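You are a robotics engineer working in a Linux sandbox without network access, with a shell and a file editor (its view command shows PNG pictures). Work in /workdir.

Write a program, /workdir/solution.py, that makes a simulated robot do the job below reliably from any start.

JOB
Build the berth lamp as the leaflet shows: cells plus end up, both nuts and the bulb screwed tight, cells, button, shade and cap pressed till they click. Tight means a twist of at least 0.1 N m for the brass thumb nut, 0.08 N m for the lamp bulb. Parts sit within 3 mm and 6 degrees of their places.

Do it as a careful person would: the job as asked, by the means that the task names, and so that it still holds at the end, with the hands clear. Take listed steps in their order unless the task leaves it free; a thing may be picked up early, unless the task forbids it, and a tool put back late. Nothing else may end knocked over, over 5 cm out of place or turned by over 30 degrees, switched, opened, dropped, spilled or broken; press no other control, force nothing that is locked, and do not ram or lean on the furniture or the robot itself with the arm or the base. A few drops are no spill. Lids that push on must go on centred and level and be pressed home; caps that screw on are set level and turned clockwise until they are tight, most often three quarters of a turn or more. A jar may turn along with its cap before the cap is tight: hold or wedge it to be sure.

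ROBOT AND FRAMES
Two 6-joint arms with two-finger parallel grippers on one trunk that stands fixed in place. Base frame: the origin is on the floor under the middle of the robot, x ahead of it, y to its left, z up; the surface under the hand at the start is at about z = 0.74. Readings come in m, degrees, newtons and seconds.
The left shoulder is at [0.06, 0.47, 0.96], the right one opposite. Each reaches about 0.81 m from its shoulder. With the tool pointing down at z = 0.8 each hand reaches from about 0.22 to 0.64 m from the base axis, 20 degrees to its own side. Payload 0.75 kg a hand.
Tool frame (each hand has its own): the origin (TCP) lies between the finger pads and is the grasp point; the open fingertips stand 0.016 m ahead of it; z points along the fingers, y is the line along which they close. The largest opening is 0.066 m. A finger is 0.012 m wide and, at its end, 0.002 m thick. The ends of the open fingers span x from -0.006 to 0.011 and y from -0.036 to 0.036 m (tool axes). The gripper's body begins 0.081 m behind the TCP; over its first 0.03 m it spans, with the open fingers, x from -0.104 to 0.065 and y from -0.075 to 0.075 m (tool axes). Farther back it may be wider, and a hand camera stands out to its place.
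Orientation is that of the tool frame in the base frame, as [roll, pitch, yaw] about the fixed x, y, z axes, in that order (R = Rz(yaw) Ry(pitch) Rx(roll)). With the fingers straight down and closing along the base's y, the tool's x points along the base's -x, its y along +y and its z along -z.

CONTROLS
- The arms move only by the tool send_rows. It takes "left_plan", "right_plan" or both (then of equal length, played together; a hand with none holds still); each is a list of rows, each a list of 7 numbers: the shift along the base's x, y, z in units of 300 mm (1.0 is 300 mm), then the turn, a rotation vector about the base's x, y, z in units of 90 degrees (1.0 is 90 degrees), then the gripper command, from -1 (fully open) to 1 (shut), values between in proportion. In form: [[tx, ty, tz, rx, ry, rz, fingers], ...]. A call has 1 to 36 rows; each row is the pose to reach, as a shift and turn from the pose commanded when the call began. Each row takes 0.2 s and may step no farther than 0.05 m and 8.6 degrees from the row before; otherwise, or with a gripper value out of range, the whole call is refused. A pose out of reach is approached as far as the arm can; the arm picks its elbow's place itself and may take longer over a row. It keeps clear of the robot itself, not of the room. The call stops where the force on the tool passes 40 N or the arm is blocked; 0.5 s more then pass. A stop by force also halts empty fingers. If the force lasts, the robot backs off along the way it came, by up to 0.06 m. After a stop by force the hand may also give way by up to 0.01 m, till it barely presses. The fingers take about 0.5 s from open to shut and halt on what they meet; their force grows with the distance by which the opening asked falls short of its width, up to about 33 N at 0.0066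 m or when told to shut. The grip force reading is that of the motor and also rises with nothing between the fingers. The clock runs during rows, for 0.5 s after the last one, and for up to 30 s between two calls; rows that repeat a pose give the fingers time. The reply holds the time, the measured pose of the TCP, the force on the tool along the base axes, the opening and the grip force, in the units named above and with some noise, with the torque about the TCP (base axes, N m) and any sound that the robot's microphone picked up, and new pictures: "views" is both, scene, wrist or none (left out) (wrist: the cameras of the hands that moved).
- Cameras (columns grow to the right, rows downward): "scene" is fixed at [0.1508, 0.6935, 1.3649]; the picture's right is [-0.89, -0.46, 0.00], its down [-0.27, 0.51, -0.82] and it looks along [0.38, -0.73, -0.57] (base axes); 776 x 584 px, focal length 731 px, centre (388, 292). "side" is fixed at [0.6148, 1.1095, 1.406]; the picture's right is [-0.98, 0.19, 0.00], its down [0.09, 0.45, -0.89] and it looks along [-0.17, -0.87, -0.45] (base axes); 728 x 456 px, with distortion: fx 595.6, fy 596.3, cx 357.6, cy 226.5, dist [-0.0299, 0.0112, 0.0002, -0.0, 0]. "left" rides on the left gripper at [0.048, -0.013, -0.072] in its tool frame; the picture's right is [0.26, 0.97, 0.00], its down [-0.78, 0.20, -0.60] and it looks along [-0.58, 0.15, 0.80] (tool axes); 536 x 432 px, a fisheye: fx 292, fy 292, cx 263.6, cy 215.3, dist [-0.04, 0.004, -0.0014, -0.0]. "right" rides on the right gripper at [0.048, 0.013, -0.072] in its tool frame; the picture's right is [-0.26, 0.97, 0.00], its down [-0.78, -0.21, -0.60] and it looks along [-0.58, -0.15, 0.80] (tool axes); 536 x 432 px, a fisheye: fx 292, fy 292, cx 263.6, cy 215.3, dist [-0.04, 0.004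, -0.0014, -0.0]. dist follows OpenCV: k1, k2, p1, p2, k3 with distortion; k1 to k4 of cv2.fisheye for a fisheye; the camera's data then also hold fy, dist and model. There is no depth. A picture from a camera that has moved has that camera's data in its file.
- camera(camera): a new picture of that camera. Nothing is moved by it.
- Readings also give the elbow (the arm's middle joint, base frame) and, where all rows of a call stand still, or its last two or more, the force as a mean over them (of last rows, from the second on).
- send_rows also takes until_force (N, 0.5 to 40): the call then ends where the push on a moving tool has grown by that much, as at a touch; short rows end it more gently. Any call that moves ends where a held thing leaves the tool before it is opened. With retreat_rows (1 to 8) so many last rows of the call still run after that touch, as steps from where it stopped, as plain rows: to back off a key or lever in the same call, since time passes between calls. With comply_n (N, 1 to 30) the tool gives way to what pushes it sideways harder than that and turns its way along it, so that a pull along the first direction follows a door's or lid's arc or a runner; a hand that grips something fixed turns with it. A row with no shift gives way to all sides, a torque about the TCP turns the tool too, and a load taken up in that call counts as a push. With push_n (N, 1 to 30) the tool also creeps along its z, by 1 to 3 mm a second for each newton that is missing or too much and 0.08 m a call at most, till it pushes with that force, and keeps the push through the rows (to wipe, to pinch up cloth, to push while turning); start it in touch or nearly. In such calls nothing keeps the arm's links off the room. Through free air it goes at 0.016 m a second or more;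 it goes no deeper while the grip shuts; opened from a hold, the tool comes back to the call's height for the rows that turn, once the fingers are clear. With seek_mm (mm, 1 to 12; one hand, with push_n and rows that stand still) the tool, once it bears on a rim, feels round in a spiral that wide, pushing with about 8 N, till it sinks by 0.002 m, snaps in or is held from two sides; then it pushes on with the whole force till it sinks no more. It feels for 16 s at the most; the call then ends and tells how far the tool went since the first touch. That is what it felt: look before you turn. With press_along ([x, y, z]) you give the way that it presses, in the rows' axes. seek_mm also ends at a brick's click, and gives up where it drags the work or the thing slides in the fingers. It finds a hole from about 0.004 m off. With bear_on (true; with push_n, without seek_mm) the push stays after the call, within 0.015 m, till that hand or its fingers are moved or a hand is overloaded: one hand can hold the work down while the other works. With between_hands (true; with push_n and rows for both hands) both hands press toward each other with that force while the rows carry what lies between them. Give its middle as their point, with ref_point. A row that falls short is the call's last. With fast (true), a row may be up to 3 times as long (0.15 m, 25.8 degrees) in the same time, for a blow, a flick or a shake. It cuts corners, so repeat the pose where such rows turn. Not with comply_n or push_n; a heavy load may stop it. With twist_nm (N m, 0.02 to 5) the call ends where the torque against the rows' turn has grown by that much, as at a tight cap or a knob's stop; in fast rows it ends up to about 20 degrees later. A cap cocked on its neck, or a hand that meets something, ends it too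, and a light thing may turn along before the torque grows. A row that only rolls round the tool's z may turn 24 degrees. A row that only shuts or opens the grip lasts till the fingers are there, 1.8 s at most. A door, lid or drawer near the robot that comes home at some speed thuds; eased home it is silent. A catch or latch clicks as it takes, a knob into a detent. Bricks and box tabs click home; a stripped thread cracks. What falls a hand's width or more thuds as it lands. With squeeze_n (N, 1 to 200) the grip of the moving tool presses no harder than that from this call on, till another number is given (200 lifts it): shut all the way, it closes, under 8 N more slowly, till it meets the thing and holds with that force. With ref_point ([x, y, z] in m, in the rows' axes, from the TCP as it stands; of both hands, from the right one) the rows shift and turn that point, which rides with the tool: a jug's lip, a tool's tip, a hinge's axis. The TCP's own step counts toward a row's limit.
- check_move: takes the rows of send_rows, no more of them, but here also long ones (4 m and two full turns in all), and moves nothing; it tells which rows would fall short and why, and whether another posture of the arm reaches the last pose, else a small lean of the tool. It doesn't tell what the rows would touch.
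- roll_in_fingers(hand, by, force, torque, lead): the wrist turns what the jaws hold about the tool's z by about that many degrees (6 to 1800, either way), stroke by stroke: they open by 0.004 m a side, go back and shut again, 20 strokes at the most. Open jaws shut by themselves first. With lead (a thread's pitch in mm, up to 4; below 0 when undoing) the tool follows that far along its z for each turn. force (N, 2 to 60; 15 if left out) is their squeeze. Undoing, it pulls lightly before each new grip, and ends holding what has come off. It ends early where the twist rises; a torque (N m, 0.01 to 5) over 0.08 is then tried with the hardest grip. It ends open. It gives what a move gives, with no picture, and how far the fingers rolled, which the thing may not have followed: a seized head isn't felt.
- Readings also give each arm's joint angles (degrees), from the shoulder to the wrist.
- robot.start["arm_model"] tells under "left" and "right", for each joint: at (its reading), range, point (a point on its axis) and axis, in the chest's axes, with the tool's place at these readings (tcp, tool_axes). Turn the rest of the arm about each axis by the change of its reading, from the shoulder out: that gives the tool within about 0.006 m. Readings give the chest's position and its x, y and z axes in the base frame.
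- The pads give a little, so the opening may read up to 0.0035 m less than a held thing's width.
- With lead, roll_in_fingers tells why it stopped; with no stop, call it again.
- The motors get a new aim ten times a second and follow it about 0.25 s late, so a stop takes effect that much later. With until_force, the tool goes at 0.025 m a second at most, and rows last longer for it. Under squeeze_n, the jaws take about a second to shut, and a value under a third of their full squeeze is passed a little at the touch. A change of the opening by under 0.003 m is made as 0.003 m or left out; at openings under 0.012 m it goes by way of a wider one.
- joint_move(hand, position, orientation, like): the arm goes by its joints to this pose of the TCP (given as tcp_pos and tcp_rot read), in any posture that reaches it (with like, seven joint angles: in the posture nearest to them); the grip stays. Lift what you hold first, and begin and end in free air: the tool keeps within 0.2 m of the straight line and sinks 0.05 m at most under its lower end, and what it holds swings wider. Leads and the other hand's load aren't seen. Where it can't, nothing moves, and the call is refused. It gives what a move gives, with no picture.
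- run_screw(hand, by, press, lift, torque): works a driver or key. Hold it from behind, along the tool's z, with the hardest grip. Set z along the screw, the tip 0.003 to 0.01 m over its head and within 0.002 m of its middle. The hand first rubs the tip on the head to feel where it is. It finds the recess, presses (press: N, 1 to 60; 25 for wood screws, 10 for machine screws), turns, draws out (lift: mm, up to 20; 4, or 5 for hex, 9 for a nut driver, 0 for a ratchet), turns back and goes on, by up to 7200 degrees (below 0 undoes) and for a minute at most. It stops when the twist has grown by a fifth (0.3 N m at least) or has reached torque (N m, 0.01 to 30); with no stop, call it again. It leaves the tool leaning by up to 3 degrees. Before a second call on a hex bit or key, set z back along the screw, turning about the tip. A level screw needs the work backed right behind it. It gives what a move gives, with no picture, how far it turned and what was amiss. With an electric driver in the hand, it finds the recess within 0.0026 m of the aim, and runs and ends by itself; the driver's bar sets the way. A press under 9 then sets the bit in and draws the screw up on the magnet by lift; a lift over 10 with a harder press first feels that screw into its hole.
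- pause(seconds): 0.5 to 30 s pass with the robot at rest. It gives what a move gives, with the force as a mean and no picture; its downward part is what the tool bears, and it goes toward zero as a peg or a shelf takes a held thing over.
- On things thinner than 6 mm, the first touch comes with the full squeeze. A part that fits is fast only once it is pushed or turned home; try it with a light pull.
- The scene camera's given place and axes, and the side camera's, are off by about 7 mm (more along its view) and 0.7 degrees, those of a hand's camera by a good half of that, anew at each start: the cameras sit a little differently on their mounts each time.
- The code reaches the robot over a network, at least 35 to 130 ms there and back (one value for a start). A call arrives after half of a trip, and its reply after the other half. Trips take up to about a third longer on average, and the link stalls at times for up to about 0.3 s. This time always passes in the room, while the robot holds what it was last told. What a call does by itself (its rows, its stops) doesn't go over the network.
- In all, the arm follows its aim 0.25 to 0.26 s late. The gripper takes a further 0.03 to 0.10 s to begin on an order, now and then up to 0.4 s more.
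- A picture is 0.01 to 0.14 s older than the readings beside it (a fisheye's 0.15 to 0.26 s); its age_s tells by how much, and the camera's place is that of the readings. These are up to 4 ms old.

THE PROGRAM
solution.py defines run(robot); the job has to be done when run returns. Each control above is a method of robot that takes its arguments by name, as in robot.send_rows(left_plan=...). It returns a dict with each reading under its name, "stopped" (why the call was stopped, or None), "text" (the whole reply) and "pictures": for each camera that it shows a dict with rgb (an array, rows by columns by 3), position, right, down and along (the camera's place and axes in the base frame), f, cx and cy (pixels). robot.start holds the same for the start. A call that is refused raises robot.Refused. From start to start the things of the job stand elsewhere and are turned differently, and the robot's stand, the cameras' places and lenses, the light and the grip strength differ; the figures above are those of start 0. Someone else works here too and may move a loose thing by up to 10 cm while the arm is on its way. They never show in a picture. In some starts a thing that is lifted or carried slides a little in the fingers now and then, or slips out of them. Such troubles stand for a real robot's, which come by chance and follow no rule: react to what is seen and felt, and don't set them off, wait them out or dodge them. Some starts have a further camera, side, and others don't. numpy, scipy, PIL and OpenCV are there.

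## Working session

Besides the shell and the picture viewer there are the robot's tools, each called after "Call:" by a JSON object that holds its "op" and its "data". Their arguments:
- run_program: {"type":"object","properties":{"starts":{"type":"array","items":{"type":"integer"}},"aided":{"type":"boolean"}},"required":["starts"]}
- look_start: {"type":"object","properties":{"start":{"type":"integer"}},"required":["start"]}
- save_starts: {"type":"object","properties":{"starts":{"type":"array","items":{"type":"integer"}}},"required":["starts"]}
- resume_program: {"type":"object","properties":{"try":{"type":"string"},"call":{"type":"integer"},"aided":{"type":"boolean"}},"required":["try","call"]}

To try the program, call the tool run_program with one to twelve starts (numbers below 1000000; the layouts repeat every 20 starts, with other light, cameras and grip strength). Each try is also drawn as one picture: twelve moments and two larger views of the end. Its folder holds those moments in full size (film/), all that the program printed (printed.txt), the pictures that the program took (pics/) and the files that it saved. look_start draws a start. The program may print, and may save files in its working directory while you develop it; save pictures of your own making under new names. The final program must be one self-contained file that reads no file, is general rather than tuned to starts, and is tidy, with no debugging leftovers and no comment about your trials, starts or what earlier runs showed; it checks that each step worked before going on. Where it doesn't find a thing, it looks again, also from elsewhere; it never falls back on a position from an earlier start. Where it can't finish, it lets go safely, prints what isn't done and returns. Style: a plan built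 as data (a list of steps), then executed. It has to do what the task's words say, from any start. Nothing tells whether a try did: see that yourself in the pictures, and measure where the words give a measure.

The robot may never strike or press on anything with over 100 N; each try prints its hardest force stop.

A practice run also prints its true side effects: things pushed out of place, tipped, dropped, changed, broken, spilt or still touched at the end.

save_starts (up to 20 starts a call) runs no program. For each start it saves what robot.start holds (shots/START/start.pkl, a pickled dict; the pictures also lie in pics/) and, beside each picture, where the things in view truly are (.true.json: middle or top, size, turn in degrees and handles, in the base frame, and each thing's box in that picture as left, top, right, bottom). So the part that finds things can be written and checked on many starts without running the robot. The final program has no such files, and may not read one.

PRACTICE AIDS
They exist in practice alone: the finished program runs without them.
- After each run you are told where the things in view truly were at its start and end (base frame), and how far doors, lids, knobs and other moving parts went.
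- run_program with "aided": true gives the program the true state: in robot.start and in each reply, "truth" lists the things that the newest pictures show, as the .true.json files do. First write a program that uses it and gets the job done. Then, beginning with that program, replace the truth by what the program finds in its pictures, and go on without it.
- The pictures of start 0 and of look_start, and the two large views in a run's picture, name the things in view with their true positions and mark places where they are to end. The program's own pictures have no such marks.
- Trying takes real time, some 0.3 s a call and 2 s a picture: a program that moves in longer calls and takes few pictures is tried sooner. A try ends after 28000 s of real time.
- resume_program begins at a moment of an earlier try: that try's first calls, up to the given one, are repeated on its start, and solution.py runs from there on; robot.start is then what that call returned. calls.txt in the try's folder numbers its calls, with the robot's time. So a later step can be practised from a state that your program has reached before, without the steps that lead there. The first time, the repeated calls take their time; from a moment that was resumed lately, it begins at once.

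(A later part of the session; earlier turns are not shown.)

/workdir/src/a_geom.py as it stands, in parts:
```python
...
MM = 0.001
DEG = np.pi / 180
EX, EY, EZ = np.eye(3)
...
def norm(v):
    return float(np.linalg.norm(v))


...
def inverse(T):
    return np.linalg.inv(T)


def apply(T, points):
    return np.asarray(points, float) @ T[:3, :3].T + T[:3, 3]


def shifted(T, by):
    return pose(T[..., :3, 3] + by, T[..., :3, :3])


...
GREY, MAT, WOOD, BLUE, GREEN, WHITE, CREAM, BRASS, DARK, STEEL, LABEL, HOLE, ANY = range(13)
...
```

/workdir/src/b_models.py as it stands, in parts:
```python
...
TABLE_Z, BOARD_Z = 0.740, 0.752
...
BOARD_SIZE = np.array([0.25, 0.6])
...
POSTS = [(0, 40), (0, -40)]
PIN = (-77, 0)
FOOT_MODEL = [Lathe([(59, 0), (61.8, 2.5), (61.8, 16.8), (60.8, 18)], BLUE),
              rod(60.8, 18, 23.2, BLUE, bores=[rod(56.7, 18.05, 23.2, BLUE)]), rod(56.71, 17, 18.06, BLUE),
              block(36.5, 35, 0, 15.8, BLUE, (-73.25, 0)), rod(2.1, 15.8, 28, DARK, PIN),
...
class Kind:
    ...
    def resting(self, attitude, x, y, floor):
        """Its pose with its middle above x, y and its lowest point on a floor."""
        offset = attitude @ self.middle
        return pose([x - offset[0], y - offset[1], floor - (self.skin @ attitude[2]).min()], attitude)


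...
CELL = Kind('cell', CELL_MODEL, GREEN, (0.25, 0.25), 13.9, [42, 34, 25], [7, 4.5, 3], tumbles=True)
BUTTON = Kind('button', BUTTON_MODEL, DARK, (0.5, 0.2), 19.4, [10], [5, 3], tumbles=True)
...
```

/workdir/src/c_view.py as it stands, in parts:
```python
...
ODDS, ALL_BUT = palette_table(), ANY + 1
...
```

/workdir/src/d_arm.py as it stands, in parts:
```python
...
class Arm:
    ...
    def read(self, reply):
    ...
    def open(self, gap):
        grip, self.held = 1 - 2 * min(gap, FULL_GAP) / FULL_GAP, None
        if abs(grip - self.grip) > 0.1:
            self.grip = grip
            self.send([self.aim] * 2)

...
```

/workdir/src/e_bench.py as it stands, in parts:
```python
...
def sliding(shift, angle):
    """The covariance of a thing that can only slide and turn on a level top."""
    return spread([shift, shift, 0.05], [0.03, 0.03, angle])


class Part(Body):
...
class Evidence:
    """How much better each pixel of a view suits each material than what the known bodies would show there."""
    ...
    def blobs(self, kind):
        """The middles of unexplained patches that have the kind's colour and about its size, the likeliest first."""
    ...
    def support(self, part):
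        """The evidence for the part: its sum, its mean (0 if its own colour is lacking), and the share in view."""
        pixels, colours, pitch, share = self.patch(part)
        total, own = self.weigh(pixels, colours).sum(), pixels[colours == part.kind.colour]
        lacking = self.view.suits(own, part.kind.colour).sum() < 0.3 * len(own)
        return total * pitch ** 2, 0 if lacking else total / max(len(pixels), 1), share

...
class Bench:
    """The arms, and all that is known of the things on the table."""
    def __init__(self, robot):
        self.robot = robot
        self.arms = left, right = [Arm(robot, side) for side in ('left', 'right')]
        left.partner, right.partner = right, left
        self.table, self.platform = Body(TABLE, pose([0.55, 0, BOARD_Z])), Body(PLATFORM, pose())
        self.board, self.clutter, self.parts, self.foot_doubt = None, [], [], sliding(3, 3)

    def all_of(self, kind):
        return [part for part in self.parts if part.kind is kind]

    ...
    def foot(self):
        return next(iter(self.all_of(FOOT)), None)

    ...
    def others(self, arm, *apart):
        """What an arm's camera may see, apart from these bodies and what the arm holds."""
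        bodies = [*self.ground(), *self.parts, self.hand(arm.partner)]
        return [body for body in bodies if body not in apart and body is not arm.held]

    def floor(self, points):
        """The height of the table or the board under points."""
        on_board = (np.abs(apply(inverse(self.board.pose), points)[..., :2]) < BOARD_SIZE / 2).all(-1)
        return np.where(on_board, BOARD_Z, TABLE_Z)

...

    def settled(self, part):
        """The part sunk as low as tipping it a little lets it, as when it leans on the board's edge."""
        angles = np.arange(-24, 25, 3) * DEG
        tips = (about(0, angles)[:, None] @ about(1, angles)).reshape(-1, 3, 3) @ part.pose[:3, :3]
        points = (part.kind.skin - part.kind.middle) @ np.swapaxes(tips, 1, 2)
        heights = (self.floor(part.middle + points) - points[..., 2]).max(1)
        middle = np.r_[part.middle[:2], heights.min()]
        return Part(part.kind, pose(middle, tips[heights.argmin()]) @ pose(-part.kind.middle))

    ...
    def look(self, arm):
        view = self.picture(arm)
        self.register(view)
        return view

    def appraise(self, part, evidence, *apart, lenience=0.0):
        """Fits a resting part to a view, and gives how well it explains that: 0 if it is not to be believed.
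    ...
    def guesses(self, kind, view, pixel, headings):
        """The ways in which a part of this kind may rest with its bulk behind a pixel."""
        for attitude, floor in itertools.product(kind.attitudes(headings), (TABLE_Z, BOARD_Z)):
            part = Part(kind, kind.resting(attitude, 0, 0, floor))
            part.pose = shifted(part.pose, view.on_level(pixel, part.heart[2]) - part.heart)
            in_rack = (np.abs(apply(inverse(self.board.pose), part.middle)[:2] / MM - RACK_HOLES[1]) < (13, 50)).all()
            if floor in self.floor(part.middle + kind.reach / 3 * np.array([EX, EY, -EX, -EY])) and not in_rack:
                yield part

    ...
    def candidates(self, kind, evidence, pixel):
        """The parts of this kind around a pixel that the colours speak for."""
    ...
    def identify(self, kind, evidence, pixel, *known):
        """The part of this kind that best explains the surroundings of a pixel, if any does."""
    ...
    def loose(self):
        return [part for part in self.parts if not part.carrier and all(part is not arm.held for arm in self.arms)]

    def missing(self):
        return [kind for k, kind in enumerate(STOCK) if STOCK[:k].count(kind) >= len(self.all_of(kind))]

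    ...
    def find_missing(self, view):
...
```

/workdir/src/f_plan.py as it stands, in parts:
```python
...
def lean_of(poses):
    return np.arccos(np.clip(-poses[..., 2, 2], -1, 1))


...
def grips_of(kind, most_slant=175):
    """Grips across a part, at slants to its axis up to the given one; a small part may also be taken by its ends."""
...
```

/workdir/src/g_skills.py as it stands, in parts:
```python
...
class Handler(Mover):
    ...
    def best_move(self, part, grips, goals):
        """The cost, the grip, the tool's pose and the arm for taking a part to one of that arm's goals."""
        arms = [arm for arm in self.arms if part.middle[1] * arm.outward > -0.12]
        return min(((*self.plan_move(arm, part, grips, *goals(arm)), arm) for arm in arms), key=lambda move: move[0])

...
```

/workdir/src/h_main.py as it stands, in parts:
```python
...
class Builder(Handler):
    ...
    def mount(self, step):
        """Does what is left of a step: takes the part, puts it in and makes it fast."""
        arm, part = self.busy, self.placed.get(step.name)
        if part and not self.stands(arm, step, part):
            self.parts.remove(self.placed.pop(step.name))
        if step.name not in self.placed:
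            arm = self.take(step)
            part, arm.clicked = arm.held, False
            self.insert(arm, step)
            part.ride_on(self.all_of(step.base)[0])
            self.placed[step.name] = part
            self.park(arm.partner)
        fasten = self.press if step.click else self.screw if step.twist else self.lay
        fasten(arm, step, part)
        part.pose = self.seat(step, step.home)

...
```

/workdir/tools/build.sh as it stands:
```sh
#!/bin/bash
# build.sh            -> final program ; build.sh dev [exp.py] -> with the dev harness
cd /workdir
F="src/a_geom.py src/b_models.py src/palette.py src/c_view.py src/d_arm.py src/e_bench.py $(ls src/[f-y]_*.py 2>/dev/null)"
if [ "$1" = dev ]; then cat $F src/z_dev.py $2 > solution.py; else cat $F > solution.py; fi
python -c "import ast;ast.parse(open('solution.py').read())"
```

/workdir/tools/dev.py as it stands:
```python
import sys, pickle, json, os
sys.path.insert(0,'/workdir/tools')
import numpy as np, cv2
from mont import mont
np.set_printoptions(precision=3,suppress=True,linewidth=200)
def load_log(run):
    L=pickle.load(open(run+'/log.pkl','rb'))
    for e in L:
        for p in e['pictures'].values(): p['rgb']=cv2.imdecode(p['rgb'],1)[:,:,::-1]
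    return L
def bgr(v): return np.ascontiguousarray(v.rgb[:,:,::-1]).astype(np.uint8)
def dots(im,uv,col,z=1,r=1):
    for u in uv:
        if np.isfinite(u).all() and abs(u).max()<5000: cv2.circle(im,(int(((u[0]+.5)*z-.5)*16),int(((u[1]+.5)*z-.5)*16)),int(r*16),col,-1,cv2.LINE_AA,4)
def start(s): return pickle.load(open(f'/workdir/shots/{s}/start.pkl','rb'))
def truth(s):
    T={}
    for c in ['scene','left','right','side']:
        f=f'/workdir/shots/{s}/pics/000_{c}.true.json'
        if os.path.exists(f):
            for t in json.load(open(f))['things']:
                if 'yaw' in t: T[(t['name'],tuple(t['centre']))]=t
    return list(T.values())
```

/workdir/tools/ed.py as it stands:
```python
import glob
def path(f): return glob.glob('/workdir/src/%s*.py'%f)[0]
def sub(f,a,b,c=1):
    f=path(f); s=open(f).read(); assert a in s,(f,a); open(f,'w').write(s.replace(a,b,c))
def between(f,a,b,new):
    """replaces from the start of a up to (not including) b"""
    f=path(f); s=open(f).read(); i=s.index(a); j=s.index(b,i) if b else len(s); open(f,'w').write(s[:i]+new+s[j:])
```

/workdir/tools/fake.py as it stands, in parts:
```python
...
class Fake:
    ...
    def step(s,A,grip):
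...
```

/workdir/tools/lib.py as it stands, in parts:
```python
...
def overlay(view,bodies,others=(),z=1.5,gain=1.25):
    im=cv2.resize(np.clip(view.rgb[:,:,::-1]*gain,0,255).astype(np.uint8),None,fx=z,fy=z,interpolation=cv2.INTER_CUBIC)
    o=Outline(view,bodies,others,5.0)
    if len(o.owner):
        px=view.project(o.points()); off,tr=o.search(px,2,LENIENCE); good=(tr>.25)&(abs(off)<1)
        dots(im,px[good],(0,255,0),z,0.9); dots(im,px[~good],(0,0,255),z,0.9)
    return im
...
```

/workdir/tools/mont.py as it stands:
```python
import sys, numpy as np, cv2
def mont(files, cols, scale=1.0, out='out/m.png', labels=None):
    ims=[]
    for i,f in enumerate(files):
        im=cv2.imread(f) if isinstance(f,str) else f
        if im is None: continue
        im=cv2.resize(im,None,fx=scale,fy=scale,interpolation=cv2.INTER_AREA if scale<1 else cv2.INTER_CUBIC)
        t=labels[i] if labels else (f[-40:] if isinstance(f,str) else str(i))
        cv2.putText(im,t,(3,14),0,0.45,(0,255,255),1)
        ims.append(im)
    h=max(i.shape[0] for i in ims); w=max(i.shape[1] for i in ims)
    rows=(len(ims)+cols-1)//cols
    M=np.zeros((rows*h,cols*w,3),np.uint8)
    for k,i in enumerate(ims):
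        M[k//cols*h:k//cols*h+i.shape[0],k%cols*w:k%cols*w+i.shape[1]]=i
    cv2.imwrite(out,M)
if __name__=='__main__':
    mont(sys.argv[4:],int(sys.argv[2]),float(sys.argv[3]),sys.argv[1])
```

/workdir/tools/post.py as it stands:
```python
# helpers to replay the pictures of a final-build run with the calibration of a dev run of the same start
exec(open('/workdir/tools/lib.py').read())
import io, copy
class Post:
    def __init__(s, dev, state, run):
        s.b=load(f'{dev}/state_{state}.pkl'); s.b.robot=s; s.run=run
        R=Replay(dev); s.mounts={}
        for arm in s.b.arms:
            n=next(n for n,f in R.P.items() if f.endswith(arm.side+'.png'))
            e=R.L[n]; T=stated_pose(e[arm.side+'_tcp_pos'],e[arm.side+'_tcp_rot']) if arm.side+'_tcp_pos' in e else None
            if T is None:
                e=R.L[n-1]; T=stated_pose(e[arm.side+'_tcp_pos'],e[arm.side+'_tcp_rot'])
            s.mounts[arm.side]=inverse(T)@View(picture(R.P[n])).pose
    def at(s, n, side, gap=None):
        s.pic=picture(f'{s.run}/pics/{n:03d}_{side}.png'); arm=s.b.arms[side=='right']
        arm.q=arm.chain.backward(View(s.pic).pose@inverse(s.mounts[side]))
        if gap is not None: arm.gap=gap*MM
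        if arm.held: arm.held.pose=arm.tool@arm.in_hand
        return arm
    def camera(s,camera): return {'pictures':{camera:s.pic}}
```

View /workdir/out/m.png

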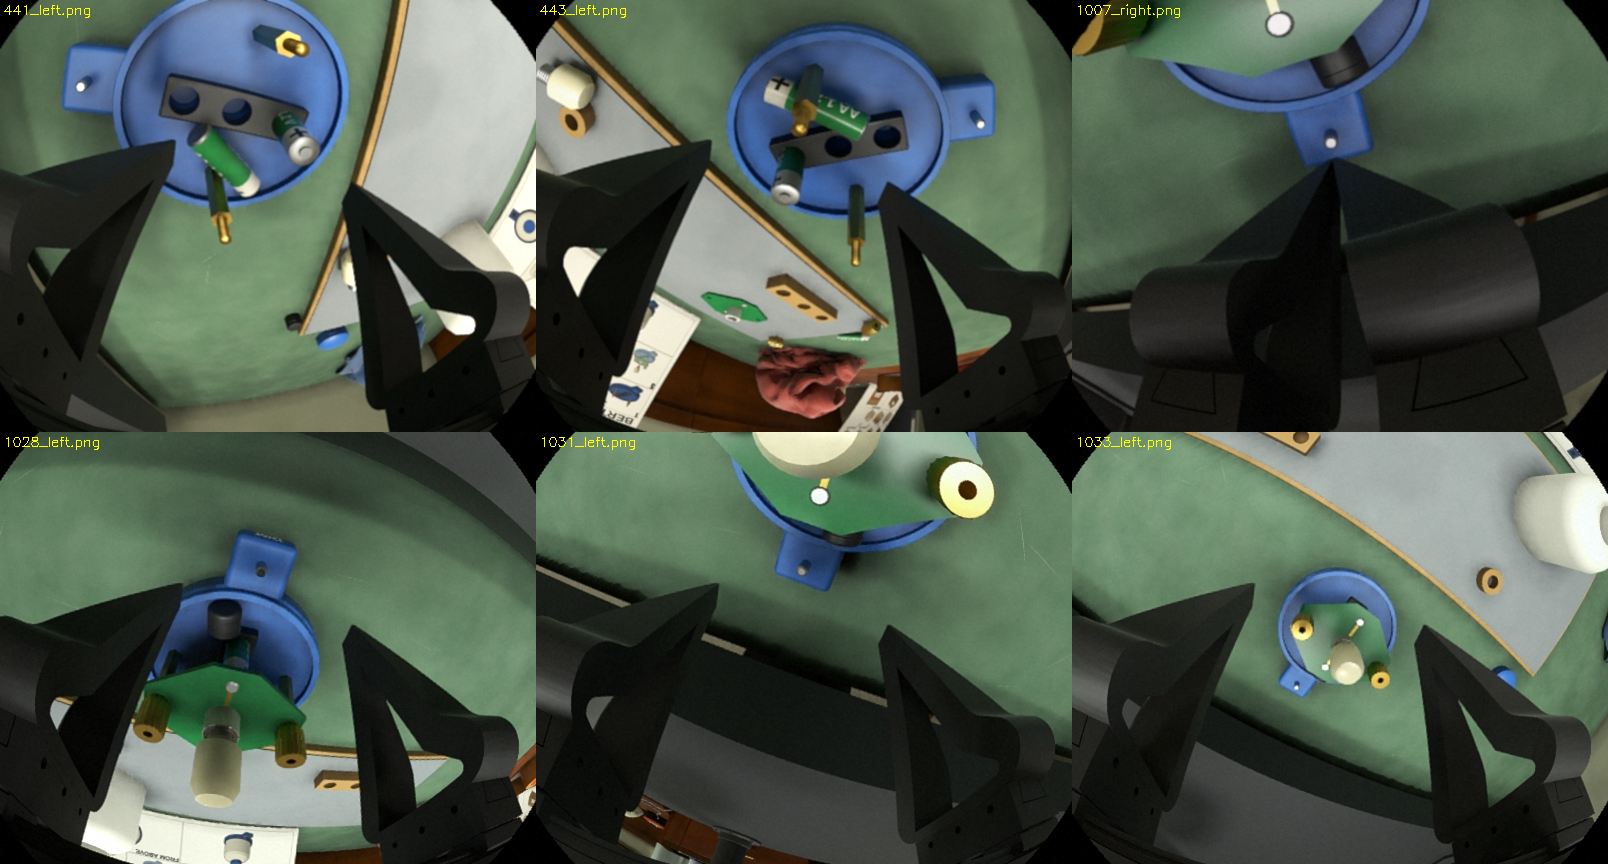

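```bash
cd /workdir && export OPENBLAS_NUM_THREADS=1 && cp -r src out/src_bak_035a && python - <<'E'
exec(open('/workdir/tools/ed.py').read())
sub('b',"PIN = (-77, 0)\n","PIN = (-77, 0)\nTRAY_Z, HOLDER_Z = TABLE_Z + 18 * MM, TABLE_Z + 26.2 * MM\n")
sub('e','''        self.board, self.clutter, self.parts, self.foot_doubt = None, [], [], sliding(3, 3)
''','''        self.board, self.clutter, self.parts, self.foot_doubt = None, [], [], sliding(3, 3)
        self.brought = set()
''')
between('e','    def floor(self, points):','    def settled(','''    def floor(self, points, kind=None):
        """The height of the table or the board under points; for a kind that may have fallen into it, of the foot."""
        on_board = (np.abs(apply(inverse(self.board.pose), points)[..., :2]) < BOARD_SIZE / 2).all(-1)
        floor = np.where(on_board, BOARD_Z, TABLE_Z)
        if kind in self.brought and kind.tumbles:
            off = np.abs(apply(inverse(self.foot.pose), points)[..., :2]) / MM
            floor = np.select([(off < (36, 10)).all(-1), np.linalg.norm(off, axis=-1) < 60], [HOLDER_Z, TRAY_Z], floor)
        return floor

    def near_edge(self, part):
        return np.ptp(self.floor(apply(part.pose, part.kind.skin * 1.2), part.kind)) > 0

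''')
sub('e','self.floor(part.middle + points) - points','self.floor(part.middle + points, part.kind) - points')
sub('e','(TABLE_Z, BOARD_Z)):\n            part = Part(kind, kind.resting(attitude, 0, 0, floor))','(TABLE_Z, BOARD_Z, TRAY_Z)):\n            part = Part(kind, kind.resting(attitude, 0, 0, floor))')
sub('e','''            if floor in self.floor(part.middle + kind.reach / 3 * np.array([EX, EY, -EX, -EY])) and not in_rack:
''','''            if floor in self.floor(part.middle + kind.reach / 3 * np.array([EX, EY, -EX, -EY]), kind) and not in_rack:
''')
sub('h','''            part, arm.clicked = arm.held, False
''','''            part, arm.clicked = arm.held, False
            self.brought.add(step.kind)
''')
E
cat >> tools/lib.py <<'E'
Bench.brought=frozenset()
E
cat > tools/p107c.py <<'E'
exec(open('/workdir/tools/post.py').read())
import time
def show(b,v,c): 
    v.riders=v.riders[:1]; return overlay(v,[b.foot,c] if c else [b.foot],[o for o in b.others(v.arm) if o not in (b.foot,c)],1.5,1.5)
def tryit(P,kind,pics,ims,lab):
    b=P.b; b.brought={kind}
    for n,side in pics:
        for c in [p for p in b.loose() if p.kind is kind and norm((p.middle-b.foot.place)[:2])<0.07]: b.parts.remove(c)
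        arm=P.at(n,side,66); b.foot_doubt=sliding(6,6)
        for k in range(2): v=b.look(arm)
        t=time.time(); before=list(b.parts); b.find_missing(v); new=[p for p in b.parts if p not in before]
        print(n,b.missing() and [k.name for k in b.missing()],'%.1fs'%(time.time()-t),[(p.kind.name,apply(inverse(b.foot.pose),p.middle)/MM,round(p.tilt/DEG),round(p.merit,2)) for p in new])
        c=next((p for p in new if p.kind is kind),None)
        if c:
            cost,grip,take,a=b.best_move(c,grips_of(kind,175),functools.partial(b.resting_places,c)); print('   cost',cost,a.side,lean_of(take)/DEG)
        ims.append(show(b,v,c)); lab.append(str(n))
ims=[];lab=[]
P=Post('runs/034_start107',106,'runs/033_start107'); b=P.b
print([(p.kind.name,p.middle,bool(p.carrier)) for p in b.parts], [a.held for a in b.arms])
for a in b.arms: a.held=None
b.parts.remove(min((p for p in b.loose() if p.kind is CELL),key=lambda p:norm(p.middle-[.463,.18,.78])))
b.foot.pose=shifted(b.foot.pose,np.array([0.335-0.341,0.031-0.02,0]))
tryit(P,CELL,[(441,'left'),(443,'left')],ims,lab)
P=Post('runs/034_start109',912,'runs/033_start109'); b=P.b
b.parts.remove(b.all_of(BUTTON)[0])
tryit(P,BUTTON,[(1028,'left'),(1031,'left'),(1033,'left'),(1035,'left')],ims,lab)
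mont(ims,3,0.66,'out/m.png',lab)
E
python tools/p107c.py
```

```text
[('lamp foot', array([0.33, 0.01, 0.78]), False), ('contact plate', array([0.58, 0.18, 0.76]), False), ('cell', array([0.46, 0.18, 0.81]), False), ('cell', array([0.36, 0.01, 0.77]), True), ('thumb nut', array([0.61, 0.3 , 0.76]), False), ('thumb nut', array([0.43, 0.29, 0.76]), False), ('shade cap', array([ 0.48, -0.32,  0.75]), False), ('lamp shade', array([ 0.61, -0.15,  0.82]), False), ('lamp bulb', array([ 0.44, -0.13,  0.76]), False), ('button', array([ 0.41, -0.23,  0.75]), False), ('cell', array([0.49, 0.35, 0.75]), False)] [<__main__.Part object at 0x7f06a3dd97f0>, None]
441 [] 0.4s [('cell', array([  6.84, -31.73,  24.6 ]), 90, np.float64(0.52))]
   cost 20.696346697235 left 7.104227260825733
443 [] 1.2s [('cell', array([  3.49, -26.77,  27.96]), 99, np.float64(0.73))]
   cost 12.737683523879445 left 13.367041299305157
1028 ['button'] 0.9s []
1031 ['button'] 0.8s []
1033 ['button'] 0.0s []
1035 ['button'] 0.8s []
```

View /workdir/out/m.png

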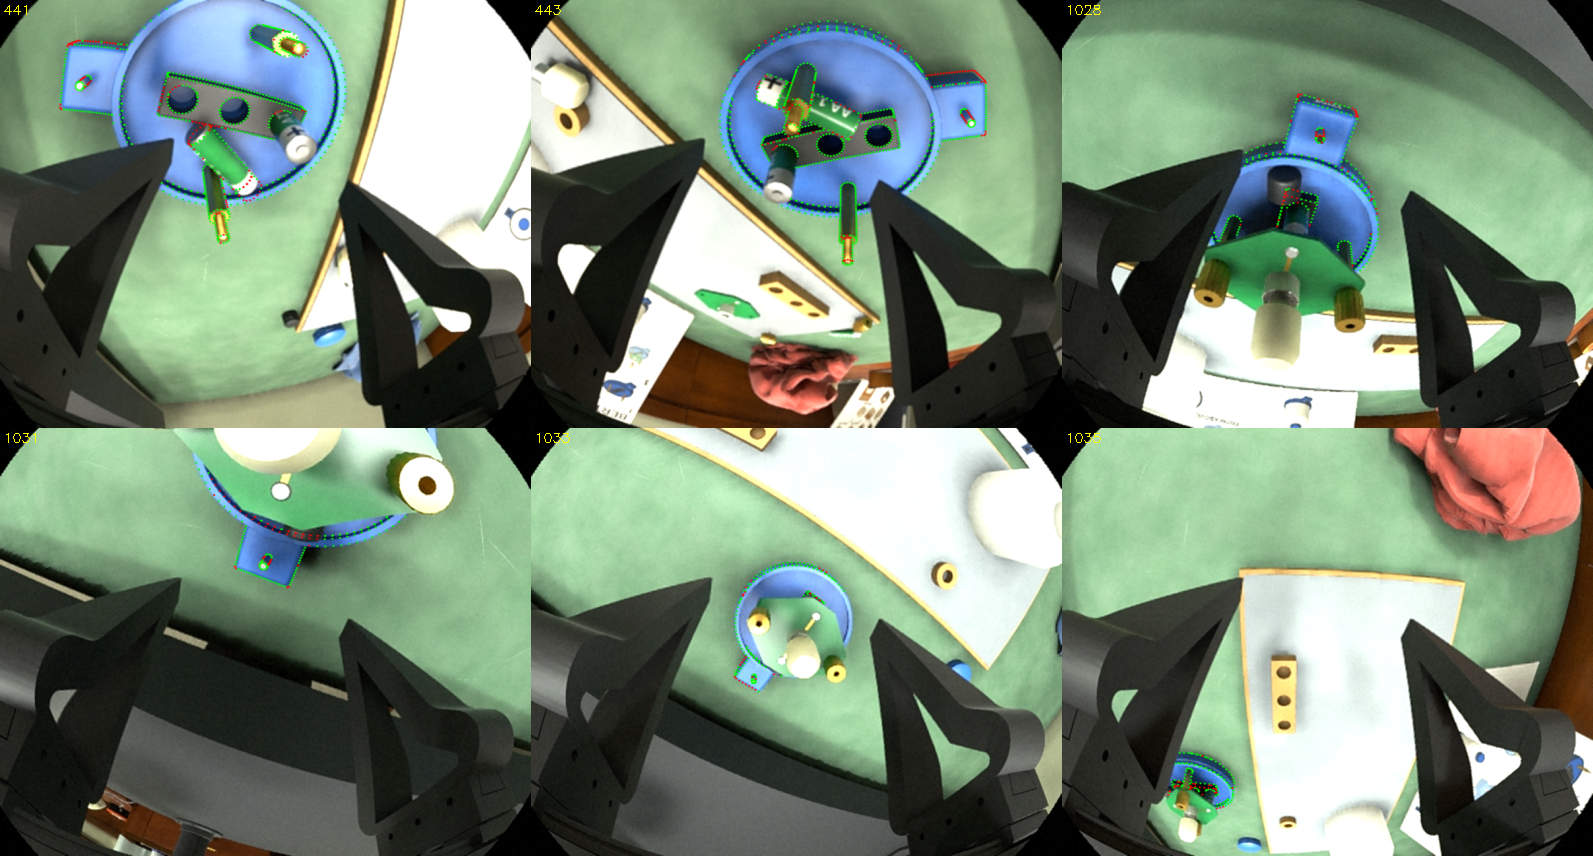

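```bash
cd /workdir && export OPENBLAS_NUM_THREADS=1 && cat > tools/p109c.py <<'E'
exec(open('/workdir/tools/post.py').read())
P=Post('runs/034_start109',912,'runs/033_start109'); b=P.b
b.parts.remove(b.all_of(BUTTON)[0]); b.brought={BUTTON}
arm=P.at(1028,'left',66); b.foot_doubt=sliding(6,6)
for k in range(2): v=b.look(arm)
ev=Evidence(v,b.others(arm)); print(ev.blobs(BUTTON))
odd = np.uint8(ODDS[DARK][v.codes] > np.maximum(ev.usual + 0.2, 0.4))
ims=[cv2.cvtColor(odd*255,cv2.COLOR_GRAY2BGR)]
px=np.array([224.,188.])
for c in b.candidates(BUTTON,ev,px):
    s=b.appraise(c,ev); print(apply(inverse(b.foot.pose),c.middle)/MM,round(c.tilt/DEG),s,c.merit,ev.support(c))
c=b.identify(BUTTON,ev,px)
if c:
    b.parts.append(c)
    print('best',apply(inverse(b.foot.pose),c.middle)/MM,round(c.tilt/DEG))
    cost,grip,take,a=b.best_move(c,grips_of(BUTTON,175),functools.partial(b.resting_places,c)); print('   cost',cost,a.side,lean_of(take)/DEG)
    ims.append(overlay(v,[b.foot,c],[o for o in b.others(arm) if o not in (b.foot,c)],3,1.8)[350:782,400:936])
mont(ims,2,1,'out/m.png',['odd','fit'][:len(ims)])
E
python tools/p109c.py
```

```text
[array([221.74, 290.37]), array([220.66, 191.21]), array([234.36, 229.98]), array([167.36, 235.36])]
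[-35.54  -9.51  27.75] 90 0.0 0.22124865797699475 (np.float64(1004.9831377738556), np.float32(0.8435105), np.float64(0.9891774891774892))
[-36.07  -9.73  27.74] 90 0.0 0.2316999117533366 (np.float64(1043.2995444075825), np.float32(0.86887467), np.float64(0.9913606911447084))
[-36.62  -8.53  27.77] 90 0.0 0.16335627488922655 (np.float64(1002.1215574674914), np.float32(0.8464825), np.float64(0.9955849889624724))
[-35.62  -7.23  27.76] 90 0.0 0.10064869708028333 (np.float64(962.8641111025113), np.float32(0.83394635), np.float64(0.9822616407982262))
[-37.14  -9.38  27.75] 90 0.0 0.18741245496840703 (np.float64(995.248425941416), np.float32(0.9082296), np.float64(1.0))
[-36.8   -9.96  27.76] 90 0.0 0.16353118419647217 (np.float64(971.8975462971722), np.float32(0.8994215), np.float64(1.0))
[-34.37 -10.8   25.98] 0 0.0 0.16230314118521552 (np.float64(902.8351999833019), np.float32(0.786546), np.float64(0.9804347826086957))
[-34.75 -10.86  26.02] 180 0.0 0.10634192104997306 (np.float64(889.4498493636283), np.float32(0.7709789), np.float64(0.9804772234273319))
[-35.98  -9.    28.19] 105 0.0 0.19894085246689466 (np.float64(1063.2213510288318), np.float32(0.88619107), np.float64(0.9744136460554371))
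[-37.16  -9.57  28.59] 77 0.0 0.2600603132951455 (np.float64(1017.9987257657403), np.float32(0.8349305), np.float64(0.9807692307692307))
[-39.09  -9.61  31.81] 131 0.0 0.23034339580895766 (np.float64(944.2669625620842), np.float32(0.8720143), np.float64(0.9948979591836735))
```

View /workdir/out/m.png

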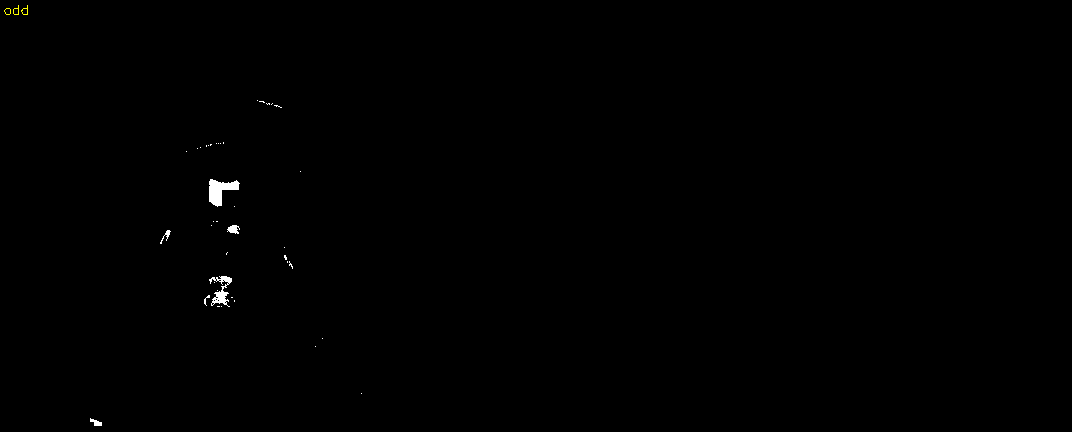

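```bash
cd /workdir && export OPENBLAS_NUM_THREADS=1 && tools/build.sh && awk 'length>120{print FILENAME": "FNR}' src/[a-h]* src/palette.py; python -m pyflakes solution.py 2>/dev/null; (python tools/fake.py 7 > out/f7.txt 2>&1 & python tools/fake.py 12 > out/f12.txt 2>&1; wait); tail -n 8 out/f7.txt out/f12.txt; wc solution.py
```

```text
==> out/f7.txt <==
The lamp is built.
fake time 891, pictures 109, real 73

==> out/f12.txt <==
The lamp is built.
fake time 975, pictures 122, real 86
  2298  13953 115307 solution.py
```

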